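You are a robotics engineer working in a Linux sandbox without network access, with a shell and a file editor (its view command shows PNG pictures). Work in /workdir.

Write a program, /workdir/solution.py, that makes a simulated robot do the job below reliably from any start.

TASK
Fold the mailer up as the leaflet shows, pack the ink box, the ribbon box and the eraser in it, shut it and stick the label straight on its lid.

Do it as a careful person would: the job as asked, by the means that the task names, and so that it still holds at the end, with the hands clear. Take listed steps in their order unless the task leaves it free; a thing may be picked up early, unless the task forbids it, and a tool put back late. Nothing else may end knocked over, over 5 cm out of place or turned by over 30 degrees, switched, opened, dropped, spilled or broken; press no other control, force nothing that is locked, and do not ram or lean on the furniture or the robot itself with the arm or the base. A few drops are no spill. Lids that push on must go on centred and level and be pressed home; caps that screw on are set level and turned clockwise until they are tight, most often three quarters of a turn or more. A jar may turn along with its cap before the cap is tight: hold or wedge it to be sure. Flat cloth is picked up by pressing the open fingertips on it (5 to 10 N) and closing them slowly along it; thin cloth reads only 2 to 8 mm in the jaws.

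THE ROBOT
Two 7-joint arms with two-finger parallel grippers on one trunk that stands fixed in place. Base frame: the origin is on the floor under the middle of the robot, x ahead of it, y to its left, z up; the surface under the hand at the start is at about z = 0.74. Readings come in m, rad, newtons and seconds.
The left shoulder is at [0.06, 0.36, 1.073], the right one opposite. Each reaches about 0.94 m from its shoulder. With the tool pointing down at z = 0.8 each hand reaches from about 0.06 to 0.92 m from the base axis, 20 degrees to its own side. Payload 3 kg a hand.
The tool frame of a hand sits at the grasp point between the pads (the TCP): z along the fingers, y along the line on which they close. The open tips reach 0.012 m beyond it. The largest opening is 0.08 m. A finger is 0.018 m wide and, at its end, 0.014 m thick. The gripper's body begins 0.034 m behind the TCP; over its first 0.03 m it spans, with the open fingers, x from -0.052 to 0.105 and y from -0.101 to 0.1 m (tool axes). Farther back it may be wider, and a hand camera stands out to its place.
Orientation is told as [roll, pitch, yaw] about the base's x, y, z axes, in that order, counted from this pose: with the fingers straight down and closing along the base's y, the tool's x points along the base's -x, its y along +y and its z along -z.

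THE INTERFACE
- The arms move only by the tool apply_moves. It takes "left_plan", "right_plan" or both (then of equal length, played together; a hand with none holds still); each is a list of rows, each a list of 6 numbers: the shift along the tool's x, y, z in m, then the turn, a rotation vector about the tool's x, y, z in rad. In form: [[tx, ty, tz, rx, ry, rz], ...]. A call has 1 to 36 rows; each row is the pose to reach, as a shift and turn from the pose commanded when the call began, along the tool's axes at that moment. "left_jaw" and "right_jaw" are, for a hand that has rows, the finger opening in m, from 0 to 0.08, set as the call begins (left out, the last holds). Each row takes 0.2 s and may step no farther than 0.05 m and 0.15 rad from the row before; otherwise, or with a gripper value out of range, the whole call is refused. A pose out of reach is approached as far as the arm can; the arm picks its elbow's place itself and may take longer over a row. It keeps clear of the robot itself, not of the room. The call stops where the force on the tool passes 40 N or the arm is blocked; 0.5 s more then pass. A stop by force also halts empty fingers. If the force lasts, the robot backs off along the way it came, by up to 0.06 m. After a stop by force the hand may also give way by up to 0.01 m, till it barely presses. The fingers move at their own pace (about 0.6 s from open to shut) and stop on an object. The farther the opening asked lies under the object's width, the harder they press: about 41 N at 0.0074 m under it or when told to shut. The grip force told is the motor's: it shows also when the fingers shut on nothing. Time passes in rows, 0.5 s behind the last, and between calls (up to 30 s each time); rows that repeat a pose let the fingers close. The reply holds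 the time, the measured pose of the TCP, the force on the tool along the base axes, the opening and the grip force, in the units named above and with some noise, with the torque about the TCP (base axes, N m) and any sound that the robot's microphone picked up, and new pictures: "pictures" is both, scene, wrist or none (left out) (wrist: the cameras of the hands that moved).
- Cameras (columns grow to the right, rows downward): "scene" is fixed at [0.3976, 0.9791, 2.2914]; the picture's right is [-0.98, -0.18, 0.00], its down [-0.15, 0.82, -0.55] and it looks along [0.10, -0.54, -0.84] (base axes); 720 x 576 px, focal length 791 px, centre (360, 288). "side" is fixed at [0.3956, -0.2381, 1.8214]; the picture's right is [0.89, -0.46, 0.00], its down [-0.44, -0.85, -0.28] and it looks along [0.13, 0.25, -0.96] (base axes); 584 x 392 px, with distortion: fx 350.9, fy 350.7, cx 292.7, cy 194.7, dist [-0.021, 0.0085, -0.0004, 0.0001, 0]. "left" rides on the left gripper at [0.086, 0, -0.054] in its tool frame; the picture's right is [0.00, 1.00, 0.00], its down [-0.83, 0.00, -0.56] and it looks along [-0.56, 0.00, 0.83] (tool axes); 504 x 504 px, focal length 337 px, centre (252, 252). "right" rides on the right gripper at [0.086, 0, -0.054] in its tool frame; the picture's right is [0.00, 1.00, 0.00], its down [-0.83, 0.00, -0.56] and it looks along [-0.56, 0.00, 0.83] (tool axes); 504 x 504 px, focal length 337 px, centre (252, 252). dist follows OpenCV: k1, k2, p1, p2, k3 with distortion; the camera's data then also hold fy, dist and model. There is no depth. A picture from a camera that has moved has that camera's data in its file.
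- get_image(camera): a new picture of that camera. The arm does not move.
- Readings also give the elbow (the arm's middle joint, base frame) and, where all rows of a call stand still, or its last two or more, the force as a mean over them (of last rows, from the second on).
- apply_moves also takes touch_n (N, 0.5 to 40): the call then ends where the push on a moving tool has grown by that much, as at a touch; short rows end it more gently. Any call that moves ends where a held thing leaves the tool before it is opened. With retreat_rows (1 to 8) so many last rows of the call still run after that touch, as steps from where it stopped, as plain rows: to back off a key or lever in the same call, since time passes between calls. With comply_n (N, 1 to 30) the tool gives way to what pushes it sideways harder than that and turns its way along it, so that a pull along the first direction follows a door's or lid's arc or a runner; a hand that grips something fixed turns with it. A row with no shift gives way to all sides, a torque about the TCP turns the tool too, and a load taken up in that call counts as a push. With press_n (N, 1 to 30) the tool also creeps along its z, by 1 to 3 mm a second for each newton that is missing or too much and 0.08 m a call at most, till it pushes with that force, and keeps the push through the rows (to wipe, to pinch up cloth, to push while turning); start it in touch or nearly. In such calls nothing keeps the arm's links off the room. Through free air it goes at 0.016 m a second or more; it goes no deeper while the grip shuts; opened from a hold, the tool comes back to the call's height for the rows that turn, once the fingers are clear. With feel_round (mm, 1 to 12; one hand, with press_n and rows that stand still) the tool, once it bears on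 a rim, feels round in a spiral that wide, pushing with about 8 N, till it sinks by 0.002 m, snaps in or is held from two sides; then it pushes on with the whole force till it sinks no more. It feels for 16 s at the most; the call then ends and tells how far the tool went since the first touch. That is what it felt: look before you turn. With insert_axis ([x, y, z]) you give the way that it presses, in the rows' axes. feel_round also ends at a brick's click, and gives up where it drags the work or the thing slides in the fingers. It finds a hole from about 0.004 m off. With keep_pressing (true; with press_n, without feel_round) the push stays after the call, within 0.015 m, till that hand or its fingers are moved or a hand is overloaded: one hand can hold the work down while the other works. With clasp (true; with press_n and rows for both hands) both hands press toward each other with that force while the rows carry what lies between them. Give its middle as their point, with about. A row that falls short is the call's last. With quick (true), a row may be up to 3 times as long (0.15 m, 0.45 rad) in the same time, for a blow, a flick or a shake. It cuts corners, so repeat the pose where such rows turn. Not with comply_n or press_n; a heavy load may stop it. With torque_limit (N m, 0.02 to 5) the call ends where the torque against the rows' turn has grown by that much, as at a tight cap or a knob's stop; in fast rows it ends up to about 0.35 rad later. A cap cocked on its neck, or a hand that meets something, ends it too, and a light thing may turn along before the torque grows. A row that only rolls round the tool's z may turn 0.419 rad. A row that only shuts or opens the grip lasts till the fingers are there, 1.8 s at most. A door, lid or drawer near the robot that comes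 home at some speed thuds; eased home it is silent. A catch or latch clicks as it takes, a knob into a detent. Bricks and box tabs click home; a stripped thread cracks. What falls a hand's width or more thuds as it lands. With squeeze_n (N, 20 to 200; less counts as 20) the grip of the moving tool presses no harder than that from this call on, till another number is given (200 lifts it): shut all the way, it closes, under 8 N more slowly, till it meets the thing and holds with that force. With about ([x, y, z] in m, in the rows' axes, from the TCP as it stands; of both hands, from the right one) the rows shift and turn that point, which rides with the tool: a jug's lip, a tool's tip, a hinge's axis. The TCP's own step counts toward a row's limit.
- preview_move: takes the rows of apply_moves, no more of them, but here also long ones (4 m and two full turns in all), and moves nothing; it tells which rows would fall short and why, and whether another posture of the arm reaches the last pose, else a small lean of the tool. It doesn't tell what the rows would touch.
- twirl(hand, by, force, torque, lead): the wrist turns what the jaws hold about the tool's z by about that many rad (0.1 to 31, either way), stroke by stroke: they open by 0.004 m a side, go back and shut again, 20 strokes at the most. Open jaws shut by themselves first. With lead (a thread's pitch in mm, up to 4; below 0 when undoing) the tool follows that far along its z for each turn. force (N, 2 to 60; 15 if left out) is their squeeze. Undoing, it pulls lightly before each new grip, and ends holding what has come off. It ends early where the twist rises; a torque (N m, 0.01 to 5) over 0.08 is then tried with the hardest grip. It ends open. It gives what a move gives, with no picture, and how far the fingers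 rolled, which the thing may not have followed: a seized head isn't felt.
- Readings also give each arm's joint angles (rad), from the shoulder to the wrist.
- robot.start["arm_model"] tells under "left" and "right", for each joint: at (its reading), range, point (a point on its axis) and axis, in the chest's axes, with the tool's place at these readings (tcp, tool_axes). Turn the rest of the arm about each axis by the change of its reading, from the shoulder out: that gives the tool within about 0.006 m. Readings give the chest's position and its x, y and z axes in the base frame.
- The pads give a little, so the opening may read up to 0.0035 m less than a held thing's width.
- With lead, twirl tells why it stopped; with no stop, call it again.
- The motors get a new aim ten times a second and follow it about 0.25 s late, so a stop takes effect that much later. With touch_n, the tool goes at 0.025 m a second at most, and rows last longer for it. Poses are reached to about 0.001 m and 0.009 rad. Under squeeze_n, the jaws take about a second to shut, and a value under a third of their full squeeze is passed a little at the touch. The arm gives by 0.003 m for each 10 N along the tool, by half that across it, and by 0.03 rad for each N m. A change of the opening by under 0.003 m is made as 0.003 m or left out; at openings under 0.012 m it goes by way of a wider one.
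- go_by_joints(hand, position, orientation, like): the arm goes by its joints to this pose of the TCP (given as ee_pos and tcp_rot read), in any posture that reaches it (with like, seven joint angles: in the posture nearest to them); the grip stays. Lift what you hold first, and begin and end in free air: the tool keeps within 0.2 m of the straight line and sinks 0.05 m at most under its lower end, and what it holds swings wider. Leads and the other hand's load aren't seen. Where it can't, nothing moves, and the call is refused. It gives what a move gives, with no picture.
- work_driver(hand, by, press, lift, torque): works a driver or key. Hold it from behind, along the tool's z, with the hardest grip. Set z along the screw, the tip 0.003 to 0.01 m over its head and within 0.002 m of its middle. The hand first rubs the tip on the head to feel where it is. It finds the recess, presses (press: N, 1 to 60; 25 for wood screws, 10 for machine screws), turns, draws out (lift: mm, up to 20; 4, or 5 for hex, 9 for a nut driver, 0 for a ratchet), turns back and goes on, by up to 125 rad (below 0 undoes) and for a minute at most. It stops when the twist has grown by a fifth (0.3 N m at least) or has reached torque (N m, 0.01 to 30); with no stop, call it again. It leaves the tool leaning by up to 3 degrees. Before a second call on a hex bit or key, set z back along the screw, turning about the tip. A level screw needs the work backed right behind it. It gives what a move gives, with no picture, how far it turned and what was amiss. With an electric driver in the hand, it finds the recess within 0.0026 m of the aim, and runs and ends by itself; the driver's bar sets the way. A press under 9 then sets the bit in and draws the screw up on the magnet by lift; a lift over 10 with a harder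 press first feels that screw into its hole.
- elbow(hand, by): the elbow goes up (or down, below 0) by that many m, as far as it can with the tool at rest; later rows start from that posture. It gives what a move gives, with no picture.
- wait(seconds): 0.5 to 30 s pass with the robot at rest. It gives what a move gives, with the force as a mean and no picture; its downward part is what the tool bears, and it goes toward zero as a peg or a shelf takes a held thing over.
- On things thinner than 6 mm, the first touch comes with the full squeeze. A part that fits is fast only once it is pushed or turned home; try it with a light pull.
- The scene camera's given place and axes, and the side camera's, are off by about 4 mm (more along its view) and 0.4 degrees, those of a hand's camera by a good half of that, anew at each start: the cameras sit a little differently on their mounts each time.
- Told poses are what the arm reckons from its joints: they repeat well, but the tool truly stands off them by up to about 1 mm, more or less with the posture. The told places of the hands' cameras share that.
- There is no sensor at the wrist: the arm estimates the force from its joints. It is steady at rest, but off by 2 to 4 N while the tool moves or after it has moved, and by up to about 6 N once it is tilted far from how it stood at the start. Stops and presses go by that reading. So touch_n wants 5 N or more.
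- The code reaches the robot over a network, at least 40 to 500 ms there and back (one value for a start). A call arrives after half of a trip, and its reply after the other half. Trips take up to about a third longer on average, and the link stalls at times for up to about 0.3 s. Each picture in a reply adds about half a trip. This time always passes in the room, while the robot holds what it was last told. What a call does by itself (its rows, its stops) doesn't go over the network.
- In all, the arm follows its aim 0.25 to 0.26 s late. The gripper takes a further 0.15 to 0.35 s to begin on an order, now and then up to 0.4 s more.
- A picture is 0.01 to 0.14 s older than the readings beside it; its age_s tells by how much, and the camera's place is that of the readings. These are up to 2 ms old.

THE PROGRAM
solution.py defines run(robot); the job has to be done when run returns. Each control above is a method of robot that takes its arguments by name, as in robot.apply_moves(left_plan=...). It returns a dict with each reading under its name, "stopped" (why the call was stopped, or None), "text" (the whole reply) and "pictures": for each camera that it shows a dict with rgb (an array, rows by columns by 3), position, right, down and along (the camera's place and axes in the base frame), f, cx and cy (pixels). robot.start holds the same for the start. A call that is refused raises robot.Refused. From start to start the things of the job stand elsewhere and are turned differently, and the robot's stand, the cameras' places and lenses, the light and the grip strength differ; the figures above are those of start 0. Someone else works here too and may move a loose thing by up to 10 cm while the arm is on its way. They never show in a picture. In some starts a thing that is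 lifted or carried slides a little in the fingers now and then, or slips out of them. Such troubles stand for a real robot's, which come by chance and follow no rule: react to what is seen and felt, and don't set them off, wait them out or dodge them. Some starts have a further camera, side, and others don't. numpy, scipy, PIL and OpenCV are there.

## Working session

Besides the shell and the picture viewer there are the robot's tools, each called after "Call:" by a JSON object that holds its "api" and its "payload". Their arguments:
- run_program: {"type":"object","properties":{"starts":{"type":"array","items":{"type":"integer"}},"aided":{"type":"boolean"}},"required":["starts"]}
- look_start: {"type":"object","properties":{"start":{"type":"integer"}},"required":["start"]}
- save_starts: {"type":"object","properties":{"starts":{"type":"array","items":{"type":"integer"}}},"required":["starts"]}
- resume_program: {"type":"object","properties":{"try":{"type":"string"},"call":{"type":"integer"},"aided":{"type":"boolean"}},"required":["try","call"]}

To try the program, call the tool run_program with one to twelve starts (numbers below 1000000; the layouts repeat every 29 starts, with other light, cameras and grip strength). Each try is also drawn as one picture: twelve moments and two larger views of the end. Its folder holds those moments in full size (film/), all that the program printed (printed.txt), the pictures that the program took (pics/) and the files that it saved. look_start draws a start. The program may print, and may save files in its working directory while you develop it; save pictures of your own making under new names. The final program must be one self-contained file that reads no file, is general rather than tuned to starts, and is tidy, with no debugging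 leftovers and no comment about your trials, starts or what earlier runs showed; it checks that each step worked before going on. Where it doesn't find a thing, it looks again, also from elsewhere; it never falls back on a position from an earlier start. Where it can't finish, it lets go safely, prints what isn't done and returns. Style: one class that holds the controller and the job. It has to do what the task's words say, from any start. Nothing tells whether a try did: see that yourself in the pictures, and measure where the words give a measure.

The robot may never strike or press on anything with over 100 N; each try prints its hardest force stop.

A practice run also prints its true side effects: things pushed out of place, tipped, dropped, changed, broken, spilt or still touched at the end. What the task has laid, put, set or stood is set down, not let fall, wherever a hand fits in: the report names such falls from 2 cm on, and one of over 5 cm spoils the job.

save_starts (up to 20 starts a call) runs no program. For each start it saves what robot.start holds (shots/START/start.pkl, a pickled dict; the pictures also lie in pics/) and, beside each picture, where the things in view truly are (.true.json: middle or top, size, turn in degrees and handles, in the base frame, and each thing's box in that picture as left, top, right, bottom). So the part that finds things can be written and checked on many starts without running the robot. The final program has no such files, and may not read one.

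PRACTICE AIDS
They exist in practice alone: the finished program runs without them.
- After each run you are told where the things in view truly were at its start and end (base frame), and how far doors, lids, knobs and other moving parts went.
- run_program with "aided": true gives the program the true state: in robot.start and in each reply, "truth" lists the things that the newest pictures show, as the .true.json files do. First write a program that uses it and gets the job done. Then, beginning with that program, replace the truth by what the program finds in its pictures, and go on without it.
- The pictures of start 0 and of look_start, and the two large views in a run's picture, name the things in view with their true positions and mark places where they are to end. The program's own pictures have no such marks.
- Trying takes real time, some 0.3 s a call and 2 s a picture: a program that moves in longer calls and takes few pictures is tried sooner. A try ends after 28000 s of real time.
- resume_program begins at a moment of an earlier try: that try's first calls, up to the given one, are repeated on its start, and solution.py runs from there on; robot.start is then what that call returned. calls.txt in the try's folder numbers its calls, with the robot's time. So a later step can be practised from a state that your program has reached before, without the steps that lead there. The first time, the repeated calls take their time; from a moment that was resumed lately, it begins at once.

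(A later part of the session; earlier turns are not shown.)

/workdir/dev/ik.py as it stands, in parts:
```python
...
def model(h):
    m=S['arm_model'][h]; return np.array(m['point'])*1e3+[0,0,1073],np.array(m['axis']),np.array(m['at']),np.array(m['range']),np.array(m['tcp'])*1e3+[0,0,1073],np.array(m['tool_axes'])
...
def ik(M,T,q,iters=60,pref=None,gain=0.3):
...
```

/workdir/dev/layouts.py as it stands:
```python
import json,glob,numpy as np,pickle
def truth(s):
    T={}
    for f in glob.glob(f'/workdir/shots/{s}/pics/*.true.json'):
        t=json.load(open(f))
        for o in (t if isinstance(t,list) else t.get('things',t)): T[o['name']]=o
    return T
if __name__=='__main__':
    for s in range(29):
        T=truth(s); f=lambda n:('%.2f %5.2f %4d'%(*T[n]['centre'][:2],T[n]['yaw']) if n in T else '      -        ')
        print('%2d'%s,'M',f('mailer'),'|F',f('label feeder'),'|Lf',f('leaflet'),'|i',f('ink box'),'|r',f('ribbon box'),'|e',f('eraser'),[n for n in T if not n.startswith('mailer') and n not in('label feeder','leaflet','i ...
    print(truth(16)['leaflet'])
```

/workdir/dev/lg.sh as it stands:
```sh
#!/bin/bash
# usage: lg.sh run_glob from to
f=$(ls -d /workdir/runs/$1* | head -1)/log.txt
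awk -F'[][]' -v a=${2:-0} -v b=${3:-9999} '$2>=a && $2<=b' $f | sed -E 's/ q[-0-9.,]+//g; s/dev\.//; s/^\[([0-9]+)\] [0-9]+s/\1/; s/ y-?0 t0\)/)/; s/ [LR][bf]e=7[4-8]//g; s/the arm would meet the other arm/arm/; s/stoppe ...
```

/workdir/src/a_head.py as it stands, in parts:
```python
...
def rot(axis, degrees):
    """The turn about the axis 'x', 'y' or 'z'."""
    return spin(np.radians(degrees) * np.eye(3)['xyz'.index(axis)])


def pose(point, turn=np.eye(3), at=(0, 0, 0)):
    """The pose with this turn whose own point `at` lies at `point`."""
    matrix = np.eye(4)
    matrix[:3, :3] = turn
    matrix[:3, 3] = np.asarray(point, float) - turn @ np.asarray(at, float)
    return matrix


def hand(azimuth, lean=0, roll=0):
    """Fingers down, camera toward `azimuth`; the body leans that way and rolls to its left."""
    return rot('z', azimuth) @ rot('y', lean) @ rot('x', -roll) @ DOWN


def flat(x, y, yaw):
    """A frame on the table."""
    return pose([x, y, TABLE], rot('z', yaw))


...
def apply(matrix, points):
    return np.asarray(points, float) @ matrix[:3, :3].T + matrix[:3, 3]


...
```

```bash
cd /workdir; cat src/e_fold.py
```

```text
    # ---------------------------------------------------------------- working on the mailer
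    # The steps are written for the right hand as the main one; they are mirrored when the left hand leads.

    def lead(self, name):
        self.main, self.other = name, PARTNER[name]

    def placed(self, local):
        """The world pose for one given in the mailer's frame."""
        sign = SIGN[self.main]
        return self.base @ np.diag([sign, 1, 1, 1]) @ local @ np.diag([1, sign, 1, 1])

    def local(self, target):
        sign = SIGN[self.main]
        return np.diag([sign, 1, 1, 1]) @ np.linalg.inv(self.base) @ target @ np.diag([1, sign, 1, 1])

    def tip(self, name):
        return self.local(self.measured(name))[:3, 3]

    def force(self, name):
        force = self.reading.get(name + '_mean force', self.reading[name + '_wrist_force'])
        return self.base[:3, :3].T @ force * (SIGN[self.main], 1, 1)

    def go(self, name, *path, **options):
        """Moves one hand through poses in the mailer's frame."""
        return self.move({name: [self.placed(target) for target in path]}, **options)

    def approach(self, name, target, height=110, jaw=None):
        self.travel(name, self.placed(target), height, jaw)

    def nudge(self, name, shift, **options):
        return self.go(name, pose(shift) @ self.local(self.aim[name]), **options)

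    def lift(self, name, height):
        """Eases off what the hand presses on and goes up."""
        above = raised(self.measured(name), height)
        try:
            self.move({name: [raised(self.measured(name), 3)]}, step=4, rest=0)
        except RuntimeError as trouble:
            print('lifting on after:', trouble)
        self.settle({name: above})

    def feel(self, name, direction, force, first, stiffness, limit):
        """Creeps in a direction until the hand pushes with `force`. Returns the force that the hand then feels."""
        before, gone, step = self.force(name), 0, first
        while gone <= limit:
            self.nudge(name, step * np.array(direction), step=1.5, rest=3)
            gone += step
            felt = self.force(name) - before
            push = -felt @ direction
            if push > 0.8 * force:
                return felt
            step = (force - push) / stiffness if push > 2 else np.clip(force / stiffness, 2, 4)
        raise RuntimeError('nothing was felt where the card should be')

    def hold_down(self, name, force):
        """Presses the card below the fingertips onto the table and stays."""
        x, y, z = self.feel(name, (0, 0, -1), force, first=8, stiffness=2, limit=25)
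        self.nudge(name, (x / 5, y / 5, (z - force) / 2 - np.hypot(x, y) / 4), step=3, rest=2)

    def hold_flap(self, name):
        """Holds the blank down by the flat side flap on the hand's own side."""
        sign = 1 if name == self.main else -1
        self.approach(name, pose([178 * sign, 0, 10], hand(90 - 90 * sign, 12)), jaw=70)
        self.hold_down(name, 21)

    def bite(self, name, at, direction, reach, force):
        """Sets the back of a finger, posed by at(distance from the hinge, height), against the edge of a flat panel.
        Returns the height just over the table and the distance that keeps up the push."""
        self.go(name, *[at(reach - 14, height) for height in (16, 10, 7, 5.5, 4.6, 3.9, 3.2, 2.6, 2, 1.4)], rest=2)
        floor = self.tip(name)[2] - CARD + 0.9
        self.go(name, at(reach - 10, 7), at(reach + 7, 7), at(reach + 7, floor + 2), at(reach + 6, floor + 0.8),
                at(reach + 4, floor + 0.3), step=6, rest=2)
        floor += np.clip(floor + 0.3 - self.tip(name)[2], -0.8, 0.8)
        self.go(name, at(reach + 3, floor), rest=2)
        self.feel(name, direction, force, first=3, stiffness=3, limit=12)
        return floor, reach - (self.local(self.aim[name]) - at(reach, floor))[:3, 3] @ direction

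    def watch(self):
        """Views of the mailer from both sides."""
        for name in sorted(HANDS, key=lambda name: -SIGN[name] * (self.aim[name] - self.base)[1, 3]):
            self.travel(name, self.base @ self.viewpoint((40 * SIGN[name], 40, 30), hand(90 - 90 * SIGN[name]), 340),
                        height=190, jaw=80)
        return self.look()

    def inspect(self, expected, loose=(), rivals=None):
        """Looks at the mailer and measures its place and its `expected` and `loose` hinges. The expected hinges may
        also be folded less, down to flat, or else stand as in one of the `rivals`. Returns the worst shortfall."""
        hinges = [*loose, *expected]
        rivals = rivals or [{hinge: guess} for hinge, angle in expected.items() for guess in np.linspace(0, angle, 8)]
        for attempt in range(3):
            self.angle.update(expected)
            views = self.watch()
            if attempt:
                self.base = climb(lambda place: self.overlap(views, place, {}), self.base, (20, 8, 3))
            self.fit(views, hinges, windows=(16, 16, 10, 10))
            for rival in rivals:
                doubt = 0.3 * sum(abs(angle - expected[hinge]) for hinge, angle in rival.items())
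                if self.overlap(views, self.base, rival) - doubt > self.overlap(views, self.base, {}):
                    self.angle.update(rival)
            agreement = self.fit(views, hinges, windows=(10, 10, 6, 6, 4, 4, 4))
            self.mark('inspect %.2f ' % agreement + ' '.join('%s=%.0f' % (ab(h), self.angle[h]) for h in hinges) + ' |')
            if agreement > 0.6 - 0.1 * attempt:
                return max([angle - self.angle[hinge] for hinge, angle in expected.items()], default=0)
        raise RuntimeError('the mailer does not look as it should')

    def calibrate(self):
        """Finds how the cameras sit on the hands, from views of the flat blank from several sides."""
        views = []
        for name in HANDS:
            self.lead(name)
            self.withdraw(self.other)
            for target, turn in (((0, 40, 0), hand(-165)), ((250, 40, 0), hand(-90, -20))):
                self.approach(name, self.viewpoint(target, turn, 330), jaw=80)
                views += self.look([name])
        views += self.watch()
        return self.fit(views, calibrate=True, windows=(12, 12, 8, 8, 6, 6, 4, 4, 4, 4)) > 0.5

    def fold_front(self):
        """Lifts the front wall by its edge and creases it well beyond upright."""
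        self.lead('right')

        def edge(distance, height):
            return pose([55, -51.5 - distance, height], hand(0), (0, -16, 0))

        def face(distance, height, lean=0):
            return pose([55, -51.5 - distance, height], hand(-90, lean), (-9, 0, 0))

        self.approach('right', pose([150, -140, 90], hand(0)), jaw=4)
        self.approach('left', pose([-20, 60, 100], hand(90, 25)), jaw=80)
        self.go('left', pose([-20, 21, 13], hand(90, 25)))
        self.hold_down('left', 21)
        floor = 0.8
        if self.angle['front'] < 9:
            self.go('right', edge(63, 30))
            floor, radius = self.bite('right', edge, (0, 1, 0), 56, 8)
            self.go('right', *[edge(*polar(radius, angle) + (0, floor)) for angle in range(4, 37, 4)], rest=0)
            self.go('right', *[edge(distance, floor + radius * sin(36)) for distance in (56, 70)], step=4)
        self.go('right', face(75, 30), face(62, floor + 2))
        self.go('right', *[face(54 * cos(angle), floor + max(2, 54 * sin(angle) - 9), np.interp(angle, [25, 65], [0, 15]))
                           for angle in range(10, 66, 5)], step=6)
        arc = [face(*polar(np.interp(angle, [70, 100, 140], [46, 38, 28]), angle, 1.5) + (0, 1.5), 20)
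               for angle in range(72, 140, 6)]
        self.go('right', *arc, step=10, rest=2)
        self.go('right', *arc[::-2], face(60, 90, 10))
        self.lift('left', 100)

    def raise_back(self):
        """Lifts the lid by the tuck flap's edge until lid and back wall stay off the table."""
        self.lead('right')

        def edge(distance, height):
            return pose([-25, 51.5 + distance, height], hand(-90), (9, 0, 0))

        def about_lid(angle, radius):
            return edge(*polar(radius, angle) + (56.8, floor))

        def beneath(angle, radius, drop):
            return edge(radius * cos(angle), max(3, radius * sin(angle) - drop))

        self.approach('left', pose([-100, 240, 130], hand(-90)), jaw=0)
        self.go('left', edge(213, 60))
        self.approach('right', pose([22, -15, 100], hand(-90)), jaw=80)
        self.go('right', pose([22, -15, 14], hand(-90)))
        self.hold_down('right', 20)
        if self.angle['lid'] + self.angle['back'] < 5:
            floor, radius = self.bite('left', edge, (0, -1, 0), 206.5, 6)
            radius -= 56.8
            self.go('left', *[about_lid(angle, radius - angle / 40) for angle in (1, 2, 3, *range(4, 37, 2))], rest=0)
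            self.go('left', *[about_lid(angle, radius + (36 - angle) / 3) for angle in range(34, 5, -3)], edge(215, 12), step=20)
        self.go('left', edge(213, 6), edge(211, 3), edge(206, 3), step=3)
        self.go('left', *[beneath(angle, np.interp(angle, [15, 30, 55], [205, 206.5, 208]), 17.5)
                          for angle in (5, 6, 8, 10, 12, 14, 16, 18, 21, 24, 27, 30, 35, 40, 45, 50, 55)])
        self.go('left', *[beneath(angle, 210, 22) for angle in range(55, 24, -5)], edge(215, 60))
        self.lift('right', 90)

    def fold_back(self):
        """Swings the lid over the base, which creases the back wall."""
        self.raise_back()

        def finger(distance, height, azimuth=-45):
            return pose([-40, 51.5 + distance, height], hand(azimuth), (9, 14, 0))

        self.hold_flap('right')
        self.go('left', finger(215, 50, -90), finger(212, 25, -90))
        self.go('left', *[finger(*polar(207, angle) - (0, 32), np.interp(angle, [35, 70], [-90, -45]))
                          for angle in range(18, 81, 5)])
        arc = [finger(*polar(174, angle, 1.5) + (0, 1.5)) for angle in (85, 92, 100, 110, 120, 130, 138, 145, 152, 157)]
        self.go('left', *arc, step=15, rest=2)
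        self.go('left', *arc[::-2], finger(*polar(174, 70)), finger(*polar(174, 60)), finger(120, 230))
        self.lift('right', 90)
        self.angle['lid'] = 18

    def crease_front(self):
        """Presses the front wall almost flat on the base, so that it will stand upright by itself."""
        self.lead('right')

        def face(angle):
            distance, height = polar(46, angle, 1.5)
            return pose([-30, -51.5 - distance, 1.5 + height], hand(-90, 5), (-9, 0, 0))

        above = pose([-30, -105, 100], hand(-90, 5))
        self.approach('left', above, height=190, jaw=0)
        self.hold_flap('right')
        self.go('left', *map(face, range(45, 141, 5)), step=10, rest=2)
        for angle in (148, 154, 158, 161, 164, 167):
            self.go('left', face(angle), step=2, rest=2)
            if self.tip('left')[2] < 24.3 or np.linalg.norm(self.force('left')) > 30:
                break
        self.go('left', *map(face, range(150, 59, -10)), above)
        self.lift('right', 90)
        self.angle.update({'left front ear': -20, 'right front ear': -20})

    def fold_ears(self, side):
        """Creases both ears of one side inward while the other hand holds the opposite side flap down."""
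        self.lead(side)
        sweep = (0, 15, 30, 45, 60, 75, 90, 105, 120, 135, 145)

        def back_ear(angle):
            turn = (rot('x', np.interp(angle, [0, 90], [0, 5])) @ rot('y', np.interp(angle, [15, 60, 90], [30, 10, 0]))
                    @ hand(-min(angle, 90)))
            x, y = polar(np.interp(angle, [0, 90, 145], [24, 27, 28]), angle, 1.5)
            start = max(78, 60 + 40 * cos(self.angle['back']))
            return pose([90 + x, np.interp(angle, [0, 30, 90, 135], [start, 62, 60, 61]) - y,
                         np.interp(angle, [0, 45, 90, 120], [28, 30, 25, 21])], turn, (-9, -25, 0))

        def front_ear(angle):
            azimuth = np.interp(angle, [30, 90], [-135, -90])
            x, y = polar(np.interp(angle, [0, 90, 145], [30, 32, 36]), angle, 1.5 + 9 * abs(sin(angle - azimuth)))
            return pose([90 + x, y - 54, 20], hand(azimuth), (0, -35, 0))

        self.approach(self.main, pose([200, 90, 200], hand(-20, 10)), height=190, jaw=50)
        self.hold_flap(self.other)
        self.go(self.main, *[pose(shift) @ back_ear(0) for shift in ((70, 0, 60), (40, 0, 8), (15, 0, 2), (0, 0, 0))])
        self.go(self.main, *map(back_ear, sweep), step=8, rest=2)
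        self.go(self.main, back_ear(120), pose([10, -10, 10]) @ back_ear(105), pose([90, -5, 90], hand(-90, 8)), step=15)
        self.go(self.main, *[pose(shift) @ front_ear(-15) for shift in ((0, -14, 70), (0, -14, 15), (0, -14, 0))], jaw=70)
        self.go(self.main, *map(front_ear, (-15, *sweep)), step=8, rest=2)
        self.go(self.main, front_ear(120), pose([10, 0, 10]) @ front_ear(90), pose([15, 0, 70]) @ front_ear(90), step=15)
        self.lift(self.other, 90)

    def pinch_front(self, name, target, press):
        """Comes down astride the front wall, pinches it upright and presses it onto the table."""
        if self.go(name, raised(target, 38), step=15, rest=0) or self.go(name, target, step=5, touch_n=8):
            raise RuntimeError('the mailer is not where it was seen')
        self.go(name, pose([0, -51.5 - target[1, 3], 0]) @ target, jaw=0, step=3, rest=5)
        if not 0.8 < 1000 * self.reading[name + '_opening'] < 4.5:
            raise RuntimeError('the front wall was not caught')
        self.nudge(name, (0, 0, -press), step=2, rest=2)

    def hold_front(self):
        """The other hand pinches the front wall upright and presses it down."""
        turn = hand(180, 8)
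        middle = -51.5 - 25 * cos(self.angle['front'])
        self.approach(self.main, pose([215, -22, 110], hand(-90)), height=190, jaw=4)
        self.approach(self.other, pose([-66, middle, 110], turn), height=190, jaw=70)
        self.pinch_front(self.other, pose([-66, middle, 24], turn), 6)

    def fold_inner(self):
        """Lifts the inner wall by its edge and folds it back onto the outer wall."""
        def edge(distance, height, y=-22):
            return pose([153.7 + distance, y, height], hand(-90), (0, 16, 0))

        self.go(self.main, edge(64, 80), edge(64, 30), jaw=4)
        floor, radius = self.bite(self.main, edge, (-1, 0, 0), 56.3, 8)
        self.go(self.main, *[edge(*polar(radius, angle) + (0, floor)) for angle in range(3, 52, 3)],
                *[edge(*polar(radius + (51 - angle) / 4, angle) + (0, floor)) for angle in range(48, 11, -4)],
                edge(66, 10), edge(62, 3))
        self.go(self.main, *[edge(54 * cos(angle), max(3, floor + 54 * sin(angle) - 9)) for angle in range(10, 71, 5)], step=6)
        self.go(self.main, *[edge(*polar(np.interp(angle, [70, 120], [42, 48]), angle, 3) + (-1.5, 5),
                                  np.interp(angle, [80, 130], [-22, 0])) for angle in range(76, 173, 6)], rest=2)
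        self.go(self.main, *[pose([x, 0, z], hand(-90)) for x, z in ((135, 32), (158, 52), (180, 62), (182, 80))])

    @staticmethod
    def astride(x, z, roll, at=(0, 0, 0), lean=-12):
        """A pose with the jaws across the side wall, rolled outward."""
        return pose([x, -15, z], rot('y', roll) @ hand(-90, lean), at)

    def lift_outer(self):
        """Raises the outer wall by the inner one, far enough for it to stay off the table."""
        def pinched(angle):
            roll = np.interp(angle, [10, 70], [0, 14])
            return self.astride(*polar(63.8, angle) + polar(20.5, 90 + roll) + (93.3, 1.5), -roll)

        self.go(self.main, *[self.astride(160, z, 0) for z in (80, 79, 78, 60, 35, 25, 22)], jaw=40)
        self.go(self.main, self.astride(157, 22, 0), jaw=0, rest=4)
        self.go(self.main, *map(pinched, range(4, 77, 4)))
        self.go(self.main, self.astride(113, 83, -14, (0, -10, 0)), jaw=20, rest=3)
        self.go(self.main, self.astride(140, 84, 0, (0, -25, 0)), jaw=80, step=8)

    def push_outer(self):
        """Pushes the outer wall upright with one finger, brings the other one down behind the inner wall, and ends with
        the palm over the ridge."""
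        def pad(x, z, roll, gap=80, lean=-12):
            return self.astride(x, z, roll, (0, -gap / 2, 0), lean)

        upright = polar(49, 88) + (93.3, 1.5)
        self.go(self.main, pad(160, 70, 20), pad(160, 40, 35), pad(150, 23, 35), jaw=80, step=12)
        self.go(self.main, *[pad(*polar(49, angle) + (93.3, 1.5), 35) for angle in range(28, 90, 4)])
        for gap in (70, 63, 56, 50):
            self.go(self.main, pad(*upright, 36, gap), jaw=gap, step=1.5, rest=2)
        self.go(self.main, pad(95, 44, 30, 46, -6), pad(95, 30, 26, 46, -6), pad(94, 21, 24, 46, -6), jaw=46, step=5, rest=3)

    def palm(self, *path, **options):
        """Moves the main hand's palm over the ridge; each step is (x, z, roll)."""
        self.go(self.main, *[self.astride(*step, (0, 0, -47), -6) for step in path], step=1.5, turn=2, **options)

    def steady_back(self):
        """The main hand keeps the mailer down while the other one leaves the front wall and pushes the back wall upright."""
        self.palm((92, 66, 24), (91, 62, 23), rest=2)
        self.go(self.other, pose([-66, -51.5, 24], hand(180, 8)), jaw=30, rest=4)
        self.go(self.other, pose([-66, -55, 75], hand(180, 8)), pose([-120, -55, 90], hand(180, 8)))
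        self.go(self.other, pose([-230, 0, 130], hand(170, 8)), pose([-230, 140, 130], hand(120, 15)),
                pose([-85, 160, 85], hand(90, 35)), pose([-85, 115, 46], hand(90, 35)), jaw=80, rest=0)
        self.go(self.other, pose([-85, 62, 46], hand(90, 35)), step=6, rest=2)

    def latch(self, x):
        """With the ridge flipped over at x, draws the inner wall in and presses its tab into the base's slot."""
        for dx, z, gap in ((-4, 61, 24), (-1, 64, 16), (0, 66, 12), (0, 66, 8)):
            self.palm((x + dx, z, 0), jaw=gap, rest=3)
        if not self.holds(self.main, 9):
            raise RuntimeError('the side wall did not fold over the ears')
        for z in (60, 57, 55, 53, 51, 49.5):
            self.palm((x, z, 0), rest=3)
            if 'click' in self.reading['text']:
                self.mark('click')
                break
        self.palm((x, 58, 0), jaw=30, rest=4)
        self.palm((x, 54, 0), rest=2)

    def tip_lid_back(self):
        """The other hand bends the lid backward, out of the wrists' way."""
        def finger(angle):
            y, z = polar(125, 90 - angle, -16)
            return pose([-60, 53 + y, 58 + z], hand(180))

        self.go(self.other, pose([-85, 115, 46], hand(90, 35)), pose([-85, 160, 85], hand(90, 35)),
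                pose([-220, 140, 190], hand(130, 15)), pose([-200, -15, 190], hand(180)), pose([-60, -15, 190], hand(180)), jaw=0)
        self.go(self.other, *map(finger, range(-10, 71, 10)))
        self.go(self.other, *map(finger, range(60, -1, -20)), pose([-160, 0, 190], hand(180)))

    def fold_side(self, side):
        """Rolls a side flap over the ears and latches it, from as far as it has come."""
        self.lead(side)
        self.hold_front()
        if self.angle[f'{side} outer'] < 20:
            if self.angle[f'{side} ridge'] + self.angle[f'{side} inner'] < 60:
                self.fold_inner()
            self.lift_outer()
        self.push_outer()
        if side == 'right':
            self.steady_back()
            self.palm((85, 61.5, 21), (79, 60, 10), (72, 57, 0), (67, 54, 0), (68, 54, 0), rest=2)
            self.latch(72)
            self.base = self.base @ pose([self.tip(side)[0] - 90, 0, 0])
            self.tip_lid_back()
            self.angle.update({'front': 91.5, 'back': 90, 'lid': -28})
        else:
            self.palm((92, 66, 24), (91, 61, 22), (87, 60, 10), (84, 57, 0), (82, 54, 0), rest=2)
            self.latch(90)
            self.let_go(self.other, 40)
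        self.lift(side, 80)

    def side_latched(self, side):
        walls = [f'{side} {part}' for part in ('outer', 'ridge', 'inner')]
        latched = dict(zip(walls, (90, 88, 92)))
        sprung = [(0, 0, 0), (0, 0, 25), (0, 0, 80), (35, 0, 76), (50, 0, 76), (55, 25, 76), (55, 50, 76)]
        if self.inspect(latched, ['lid', 'tuck'], [dict(zip(walls, angles)) for angles in sprung]) > 20:
            self.fit(self.look(), ['front', 'back', 'lid'] * (side == 'right'))
            return False
        self.angle.update({**latched, 'front': 91.5, 'back': 90, f'{side} front ear': 90, f'{side} back ear': 90})
        return True
```

```bash
cd /workdir; cat dev/ik.py dev/pl.py dev/post.py dev/mont.py | head -120; ls runs/108_start2/film runs/108_start5/film; dev/lg.sh 108_start2 272 284 230; dev/lg.sh 108_start5 160 176 230
```

```text
import sys,pickle,numpy as np
sys.path.insert(0,'/workdir/dev')
exec(open('/workdir/src/a_head.py').read().split('class MailerJob')[0])
from layouts import truth
S=pickle.load(open('/workdir/shots/16/start.pkl','rb'))
def model(h):
    m=S['arm_model'][h]; return np.array(m['point'])*1e3+[0,0,1073],np.array(m['axis']),np.array(m['at']),np.array(m['range']),np.array(m['tcp'])*1e3+[0,0,1073],np.array(m['tool_axes'])
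def fkj(M,q):
    P,A,at,rg,tcp,ax=M; R=np.eye(3); t=np.zeros(3); ps=[];as_=[]
    for p0,a0,z,a in zip(P,A,at,q):
        p=R@p0+t; u=R@a0; ps.append(p); as_.append(u); Q=spin(u*(a-z)); R=Q@R; t=Q@(t-p)+p
    Rt=R@ax.T; pt=R@tcp+t+TIP*Rt[:,2]; ps=np.array(ps); as_=np.array(as_)
    return pose(pt,Rt),np.r_[np.cross(as_,pt-ps).T/300,as_.T],ps
def ik(M,T,q,iters=60,pref=None,gain=0.3):
    rg=M[3]; q=np.array(q,float)
    for i in range(iters):
        F,J,ps=fkj(M,q); e=np.r_[(T-F)[:3,3]/300,Rotation.from_matrix(T[:3,:3]@F[:3,:3].T).as_rotvec()]
        Ji=J.T@np.linalg.inv(J@J.T+1e-4*np.eye(6))
        g=np.exp(-(q-rg[:,0])/0.25)-np.exp(-(rg[:,1]-q)/0.25); g[2]-=0.05*q[2]
        if pref is not None: g=pref-q
        d=Ji@e+(gain*(np.eye(7)-Ji@J)@g if i<iters-6 else 0); d*=min(1,0.4/abs(d).max()); q=np.clip(q+d,rg[:,0],rg[:,1])
    return q,np.linalg.norm(e),min((q-rg[:,0]).min(),(rg[:,1]-q).min()),ps
def lab(s):
    T=truth(s); t=T.get('label feeder'); l=T.get('label')
    if t is None: return None
    R=rot('z',t['yaw']); return pose(np.array(l['centre'])*1e3 if l else [*(np.array(t['centre'])*1e3+R@[0,-30,0])[:2],799],R)
if __name__=='__main__':
    M=model('right'); print(M[3].round(2).tolist()); print(fkj(M,M[2])[0].round(2))
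    for s in range(29):
        L=lab(s)
        if L is None: print(s,'?'); continue
        o='%2d (%d,%d) %4d'%(s,L[0,3],L[1,3],heading(L))
        for az,slant in((0,45),(180,45),(0,30),(180,30)):
            T=L@pose([0,-50,0],rot('x',slant)@hand(az))
            o+=' ||'
            for q5 in(-2.3,2.3):
                best=(-1,None)
                for q7 in(-2.5,-.8,1):
                    for q3 in(-.6,.6):
                        q,e,m,ps=ik(M,T,[-q3,.2,q3,2,q5,.4,q7],40)
                        if e<.003 and m>best[0] and q[4]*q5>0: best=(m,q)
                o+=' %.2f[%4.1f %4.1f %4.1f]'%(best[0],best[1][2],best[1][4],best[1][6]) if best[1] is not None else ' '*20
        print(o)
import sys,pickle,glob,numpy as np
src=''.join(open(f).read() for f in sorted(glob.glob('/workdir/src/*.py'))); exec(src)
def job(run,n=None):
    f=sorted(glob.glob('/workdir/runs/%s/state_%s.pkl'%(run,n or '*')),key=lambda x:int(x.split('_')[-1][:-4]))[-1]
    j=MailerJob.__new__(MailerJob); j.__dict__.update(pickle.load(open(f,'rb'))); j.mark=lambda *a:None; return j
import re,glob,collections,sys
T=collections.defaultdict(dict); runs=[]
for f in sorted(sum((glob.glob('/workdir/runs/%s_*/log.txt'%p) for p in sys.argv[1:]),[])):
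    r=f.split('/')[-2]; runs.append(r)
    for l in open(f):
        m=re.match(r'\[\d+\] \d+s (\S+)',l)
        if not m or 'travel' in l or 'look' in l: continue
        st=[w for w in m.group(1).split('.') if w not in('nudge','feel','hold_down','lift','settle','let_go','recover')]
        if not st: continue
        for h,a,b,c in re.findall(r' ([LR])\(\S+ F\S+ o\S+ q([-\d.]+),([-\d.]+),([-\d.]+)',l):
            k=st[-1]+' '+h; o=T[k].get(r,(0,9)); T[k][r]=(max(o[0],float(a),key=abs),min(o[1],float(c)))
print(' '*18,' '.join('%8s'%r.replace('start','') for r in runs))
for k,v in T.items():
    if any(abs(a)>1.25 or c<0.2 for a,c in v.values()): print('%-18s'%k[-18:],' '.join('%4.1f/%3.1f'%v[r] if r in v else ' '*8 for r in runs))
import sys,glob,os
from PIL import Image,ImageDraw
# usage: mont.py pattern cols width [run]
runs=sorted(glob.glob('/workdir/runs/*'),key=lambda p:int(os.path.basename(p).split('_')[0]))
d=runs[-1] if len(sys.argv)<5 else [r for r in runs if os.path.basename(r).startswith(sys.argv[4])][0]
fs=[]
for p in sys.argv[1].split(','): fs+=sorted(glob.glob(d+'/'+p+'.png'))
fs=[f for f in fs if '/000_' not in f]
n=int(sys.argv[2]); w=int(sys.argv[3]); ims=[Image.open(f).convert('RGB') for f in fs]
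h=max(int(w*i.height/i.width) for i in ims)
W=Image.new('RGB',(w*n,h*((len(ims)+n-1)//n)))
for k,(f,i) in enumerate(zip(fs,ims)):
    i=i.resize((w,int(w*i.height/i.width)),Image.LANCZOS); ImageDraw.Draw(i).text((3,3),os.path.basename(f),fill=(255,255,0)); W.paste(i,(w*(k%n),h*(k//n)))
W.save('/workdir/tmp/a.png'); print(d,len(fs))
runs/108_start2/film:
00_0s.png
01_41s.png
02_65s.png
03_100s.png
04_127s.png
05_182s.png
06_231s.png
07_318s.png
08_395s.png
09_547s.png
10_645s.png
11_754s.png

runs/108_start5/film:
00_0s.png
01_23s.png
02_48s.png
03_73s.png
04_100s.png
05_127s.png
06_169s.png
07_213s.png
08_269s.png
09_337s.png
10_418s.png
11_505s.png
272 watch.look L(-144.7,40.0,246.4) F(0,-0,-2) o79.7 R(143.7,39.6,246.5) F(-1,1,0) o79.7 M(1,2,2 y-1 t0) Lfe=-15 lid=18 Rfe=-15 tuck=1
273 approach.travel L(-201.2,89.8,200.0) F(-1,1,-1) o49.9 M(0,-0,2) lid=18 Rfe=-15 tuck=1
274 approach.travel L(-200.9,89.9,199.5) F(-1,0,-2) o49.9 M(0,-0,2) lid=18 Rfe=-15 tuck=1
275 approach.travel R(178.8,-0.1,110.4) F(-1,1,2) o69.7 M(0,-0,2) front=87 lid=18 Rfe=-15
276 approach.travel R(178.0,0.3,9.4) F(-0,1,0) o69.7 M(0,-0,2) back=53 front=87 Rfe=-15
277 feel.nudge R(178.2,0.6,5.0) F(-0,-1,10) o69.8 M(0,-0,2) back=53 front=87 Rfe=-15
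278 feel.nudge R(178.1,0.6,4.7) F(-0,-2,31) o69.8 M(0,-0,2) back=53 front=87 Rfe=-15
279 hold_down.nudge R(178.2,0.6,4.9) F(-0,1,17) o69.8 M(0,-0,2) back=53 front=87 Rfe=-15
280 attempt.fold_ears L(-121.7,60.0,23.5) F(-2,0,-2) o49.9 M(0,-0,2) Rfe=-15
281 attempt.fold_ears L(-47.1,30.7,20.1) F(-2,-1,-1) o49.9 M(0,-0,1) back=64 front=87 Lbe=137 lid=15 Rfe=-15 | left hand out of reach, approached as far as the arm can: row 22 (row 22: arm; short by 0.005 m and 0.0 rad)
282 recover.let_go L(-46.1,30.3,20.3) F(-2,-1,-1) o70.0 M(0,-0,1) back=64 front=87 Lbe=118 lid=15 Rfe=-15
283 recover.let_go L(-46.6,30.3,90.4) F(-1,-0,-2) o69.8 M(0,-0,2) back=60 Lbe=70 lid=15 Rfe=-15 tuck=1
284 recover.let_go R(178.5,0.5,5.3) F(-0,1,1) o79.6 M(1,1,2 y1 t0) back=60 Lbe=70 lid=15 Rfe=-15 tuck=1
160 travel.straighten L(-144.4,40.2,246.6) F(-2,1,2) o79.7 M(-1,-1,2 y1 t0) front=66 lid=18 tuck=2
161 watch.travel L(-144.2,39.4,245.7) F(-3,1,1) o79.7 M(-1,-1,2 y1 t0) front=66 lid=18 tuck=2
162 watch.travel R(145.1,41.0,246.3) F(-1,0,2) o79.9 M(-1,-1,2 y1 t0) lid=18 tuck=2
163 watch.travel R(145.2,40.8,246.3) F(-1,0,2) o79.9 M(-1,-1,2 y1 t0) lid=18 tuck=2
164 watch.look L(-144.5,39.5,245.6) F(-2,1,2) o79.7 R(145.2,40.8,246.3) F(-1,-0,2) o79.9 M(-1,-1,2 y1 t0) lid=18 tuck=2
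165 approach.travel L(-134.4,-37.7,190.0) F(-3,0,2) o0.0 M(-0,-1,2) front=66 lid=18 tuck=2
166 travel.straighten L(-135.1,-37.7,190.2) F(-3,-0,1) o0.0 M(-0,-1,2) front=66 lid=18 tuck=2
167 approach.travel L(-30.6,-105.6,99.7) F(-3,0,1) o0.0 M(-0,-1,2) back=53 front=66 lid=18 tuck=2
168 approach.travel R(250.4,0.2,109.2) F(-1,1,2) o70.0 M(-0,-1,2) front=66
169 approach.travel R(177.2,0.1,9.7) F(1,1,2) o70.0 M(-0,-1,2) back=53 front=66
170 feel.nudge R(177.1,-0.0,5.1) F(1,-2,10) o70.0 M(-0,-1,2) back=53 front=66
171 feel.nudge R(177.1,-0.0,4.8) F(2,-5,26) o70.0 M(-0,-1,2) back=53 front=66
172 hold_down.nudge R(177.1,-0.0,4.8) F(1,-2,25) o70.0 M(-0,-1,2) back=53 front=66
173 attempt.crease_front L(-29.7,-77.3,43.8) F(-2,-1,1) o0.0 M(-0,-1,2) back=53 front=74 | left hand out of reach, approached as far as the arm can: row 13 (row 13: arm; short by 0.003 m and 0.0 rad)
174 recover.let_go L(-29.6,-77.5,43.9) F(-1,-1,1) o20.0 M(-0,-1,2) back=53 front=74
175 recover.let_go L(-30.6,-77.7,113.8) F(-4,-0,-0) o20.0 M(-0,-1,2) back=53 front=66
176 recover.let_go R(177.4,-0.1,5.2) F(1,-0,5) o79.9 M(-0,-2,2) back=53 front=66
```

```bash
cd /workdir/dev; cat > t1.py <<'E'
from ik import *
def show(h,base,T,q3,q5,q6):
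    M=model(h); best=None
    for q1 in np.linspace(-2.5,2.5,11):
      for q2 in (-.5,.3):
        for q7 in(-2.5,-.8,1):
            q,e,m,ps=ik(M,base@T,[q1,q2,q3,2.3,q5,q6,q7],25,gain=0)
            d=abs(q[[2,4,5]]-[q3,q5,q6]).sum()
            if e<.003 and (best is None or d<best[0]): best=(d,q,ps)
    d,q,ps=best; P=apply(np.linalg.inv(base),ps); print(h,round(d,2),q.round(2),'elbow',P[3].round(),'wrist',P[5].round(),'j7',P[6].round()); return ps
b=flat(367,148,-90)
show('left',b,pose([-30,-77,44],hand(-90,5)),1.9,1.8,1.2)
show('left',b,pose([-30,-77,44],hand(-90,5)),0,0,.5)
show('right',b,pose([177,0,5],hand(0,12)),0.2,0,.8)
b=flat(360,78,-88)
show('left',b,pose([-47,30,20],rot('x',5)@hand(-90)),-.3,.7,.1)
show('right',b,pose([177,0,5],hand(0,12)),0.2,0,.8)
print(model('left')[3].round(2).tolist())
E
python3 t1.py; grep -n "^\[16[5-9]\]\|^\[17[0-3]\]" ../runs/108_start5/log.txt | grep -o "^[^ ]* \| [LR](\S*\| q\S*" | paste -sd' '; grep -n "^\[27[3-9]\]\|^\[28[0-1]\]" ../runs/108_start2/log.txt | grep -o "^[^ ]* \| [LR](\S*\| q\S*" | paste -sd' '; python3 post.py 108
```

```text
left 0.77 [-0.67 -0.75  1.87  2.89  1.64  0.62 -0.34] elbow [  -5. -440.  548.] wrist [  -1. -179.  255.] j7 [-30. -87. 156.]
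left 1.47 [ 1.22  0.11 -0.32  3.03  0.59 -0.06  0.31] elbow [-114. -243.  638.] wrist [ -56. -180.  255.] j7 [-30. -87. 156.]
right 1.03 [ 0.4   0.48  0.35  2.59  0.04 -0.04 -0.91] elbow [ 399. -120.  577.] wrist [276. -69. 208.] j7 [200.   0. 115.]
left 0.07 [ 1.13  0.37 -0.33  2.67  0.68  0.08  0.18] elbow [-131. -192.  600.] wrist [-63. -75. 231.] j7 [-47.  20. 132.]
right 1.21 [ 0.16  0.44  0.45  2.72  0.07 -0.09 -1.12] elbow [ 367. -119.  587.] wrist [260. -79. 211.] j7 [200.   0. 115.]
[[-2.86, 2.86], [-1.73, 1.73], [-2.86, 2.86], [0.1, 3.04], [-2.86, 2.86], [-0.58, 3.12], [-3.65, 2.08]]
166:[165]   L(-134.4,-37.7,190.0)  q1.2,1.2,1.3 167:[166]   L(-135.1,-37.7,190.2)  q1.1,1.1,1.1 168:[167]   L(-30.6,-105.6,99.7)  q1.6,1.6,1.3 169:[168]   R(250.4,0.2,109.2)  q0.0,0.6,0.3 170:[169]   R(177.2,0.1,9.7)  q0.3,0.9,0.0 171:[170]   R(177.1,-0.0,5.1)  q0.3,0.9,0.0 172:[171]   R(177.1,-0.0,4.8)  q0.3,0.9,0.0 173:[172]   R(177.1,-0.0,4.8)  q0.3,0.9,0.0 174:[173]   L(-29.7,-77.3,43.8)  q1.9,1.8,1.2
274:[273]   L(-201.2,89.8,200.0)  q-0.0,0.3,0.6 275:[274]   L(-200.9,89.9,199.5)  q-0.0,0.3,0.6 276:[275]   R(178.8,-0.1,110.4)  q-0.0,0.6,0.3 277:[276]   R(178.0,0.3,9.4)  q0.1,1.3,0.1 278:[277]   R(178.2,0.6,5.0)  q0.2,1.4,0.1 279:[278]   R(178.1,0.6,4.7)  q0.2,1.4,0.1 280:[279]   R(178.2,0.6,4.9)  q0.2,1.4,0.1 281:[280]   L(-121.7,60.0,23.5)  q-0.1,1.6,0.5 282:[281]   L(-47.1,30.7,20.1)  q-0.3,0.7,0.1
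                     108_10   108_11   108_12   108_13   108_15    108_2   108_22    108_4    108_5    108_6    108_7    108_9
pick L              0.2/0.0  0.2/0.0  0.0/0.1  0.2/0.0  0.2/0.1  0.2/0.3  2.1/0.1  0.2/-0.1  0.1/0.1  0.2/0.4  2.8/0.0  0.3/-0.1
park L              0.3/0.1  0.2/0.1  0.0/0.1  0.2/0.1  0.2/0.1  0.2/0.3  2.1/0.3  0.3/0.1  0.1/0.2  0.1/0.4  2.5/0.3  0.3/0.1
slide_blank L       0.1/0.1  0.6/0.1  0.5/0.1  0.3/0.2  0.5/0.2  0.3/-0.1  0.1/0.0  0.5/0.1  0.1/0.0  0.2/0.3  0.1/0.1  0.1/0.0
slide_blank R       0.5/0.3  0.3/0.1 -0.2/0.2  0.1/0.0  0.2/0.1  0.2/0.1  0.2/0.3  0.3/0.0  0.1/0.1  0.2/0.1  0.0/0.0  0.3/0.2
fold_front R       -0.5/0.0 -0.8/-0.1 -0.5/0.0 -0.7/-0.1 -0.6/-0.1 -0.9/-0.0 -0.7/-0.1  2.2/0.3 -0.5/0.1 -0.5/0.1 -0.8/-0.1 -0.7/-0.0
bite R              0.2/0.2  0.1/0.2  0.3/0.2  0.2/0.1  0.2/0.2  0.1/0.1  0.2/0.1  2.3/-0.0  0.2/0.3  0.1/0.2  0.5/-0.0  0.1/0.1
bite L              0.1/0.1  0.1/0.1  0.1/0.1  0.1/0.1  0.1/0.1  0.1/0.5  0.1/0.0  0.1/-0.1  0.1/0.5  0.2/0.1  0.3/-0.1  0.2/0.1
fold_back L         0.1/0.3 -0.1/0.3  0.1/0.3  0.1/0.3  0.1/0.4  0.3/0.2  0.1/0.3  0.2/0.3  1.3/0.3  0.2/0.3  0.5/0.3  0.2/0.3
fold_back R         0.3/0.2  0.3/0.1  0.3/0.1  0.3/0.1  0.4/0.1  0.1/0.1  0.3/0.1  0.1/0.1  0.3/0.0  0.3/0.2  0.1/0.1  0.3/0.1
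crease_front L      0.4/0.2  0.5/0.3  0.7/0.2  0.6/0.3  0.3/0.3  2.6/0.1  0.6/0.3  0.8/0.3  1.9/1.2  0.9/0.2  0.9/0.3  0.4/0.2
crease_front R      0.2/0.2  0.3/0.1  0.2/0.1  0.3/0.1  0.4/0.1  0.1/0.1  0.3/0.1  0.1/0.1           0.3/0.2  0.2/0.1  0.3/0.1
fold_ears L        -0.7/0.1 -0.7/0.2 -0.8/0.1 -0.8/0.1 -0.6/0.2 -0.3/0.1 -0.8/0.0 -1.1/0.2          -0.7/0.2 -1.1/0.2 -0.7/0.1
fold_ears R        -0.6/0.2  0.6/0.1 -0.7/0.1 -0.8/0.1  0.6/0.1          -0.8/0.1 -1.0/0.1           0.6/0.1 -1.0/0.1  0.6/0.1
pinch_front L       0.2/0.1  0.2/0.1  0.3/0.1  0.3/0.1  0.2/0.1           0.3/0.0  0.3/-0.0           0.4/0.1  0.3/0.0  0.2/0.1
fold_inner R        0.1/0.2  0.1/0.2  0.1/0.2  0.3/0.1  0.1/0.2           0.4/0.1  0.2/-0.0           0.1/0.2  0.2/-0.0  0.1/0.2
palm R              0.4/0.3  0.5/0.2  0.4/0.2  0.6/0.1  0.4/0.2           0.6/0.1  0.5/-0.0           0.4/0.3  0.4/0.0  0.5/0.2
steady_back L       0.2/0.1  0.3/0.1  0.3/0.1  0.3/0.1  0.3/0.1           0.3/0.1  0.3/0.0           0.4/0.1  0.3/0.0  0.2/0.1
fold_side R        -0.1/0.3 -0.1/0.2  0.3/0.2  0.3/0.1  0.3/0.2           0.3/0.1  0.3/-0.0          -0.1/0.3  0.3/0.0  0.3/0.2
pinch_front R       0.1/0.3  0.2/0.2  0.3/0.2  0.3/0.1  0.3/0.2           0.3/0.1  0.3/0.0           0.3/0.3  0.3/0.0  0.2/0.2
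fold_inner L        0.1/0.1  0.2/0.1  0.3/0.1  0.4/0.1  0.2/0.1           0.5/0.0  0.4/-0.1           0.4/0.1  0.4/-0.1  0.1/0.1
carry L            -0.2/0.2  0.4/0.2  0.5/0.2  0.4/0.2 -0.2/0.2          -0.4/0.1 -0.4/0.0          -0.3/0.2  0.5/0.1 -0.4/0.2
pack L              0.2/0.2  0.4/0.2  0.5/0.1  0.5/0.1 -0.1/0.2          -0.4/0.1  0.5/0.0          -0.2/0.2  0.6/0.1 -0.5/0.2
pick R              0.0/0.0  0.1/0.1  0.2/0.1  0.2/0.0  0.0/0.3  2.2/0.3 -0.1/-0.1  0.2/-0.1           0.0/-0.0  2.3/0.0  0.0/-0.0
carry R            -0.2/0.4 -0.1/0.3  0.4/0.3  0.1/0.2 -0.2/0.3           0.1/0.2  0.4/0.1           0.2/0.5  0.6/0.3 -0.1/0.3
fold_lid_flaps R    0.8/0.2  0.2/0.2  0.4/0.3  0.3/0.1  0.4/0.2           0.4/0.1  0.2/0.0           0.3/0.3  0.4/0.1  0.2/0.2
release_wing R      1.1/0.4  1.1/0.4  0.4/0.7  0.1/0.9  0.4/0.8           0.2/0.9 -0.3/1.0           0.5/0.6 -0.4/1.0  1.3/0.3
shut L              0.4/0.1  0.4/0.1  0.4/0.1  0.3/0.1  0.4/0.1           0.3/0.1  0.3/0.0           0.5/0.1  0.3/0.0  0.4/0.1
shut R              0.4/0.5  0.9/0.2  0.4/0.5  0.1/0.6  0.3/0.5           0.2/0.6 -0.2/0.6           0.5/0.3 -0.2/0.6  0.9/0.1
peel_label R        0.6/0.6  0.5/0.4 -1.9/0.1  0.4/0.3  0.2/0.2           0.6/-0.4  0.7/-0.3           0.1/0.2  0.4/0.2  0.3/0.0
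label_held R        0.3/0.4  0.5/0.5 -0.3/0.3  0.7/0.6  0.4/0.5           2.5/-0.4  2.2/-0.4           0.2/0.6  0.8/0.5  0.4/0.5
lay_label R         0.3/0.8  0.5/0.6 -0.3/0.3  0.7/0.7  0.4/0.5           2.4/-0.3  2.3/-0.3           0.2/0.6  0.9/0.7  0.3/0.5
drag R                               -0.7/-0.4                             0.4/0.4                                             
park R                                         0.4/-0.0           2.4/0.6           0.2/0.3                    1.0/0.2         
```

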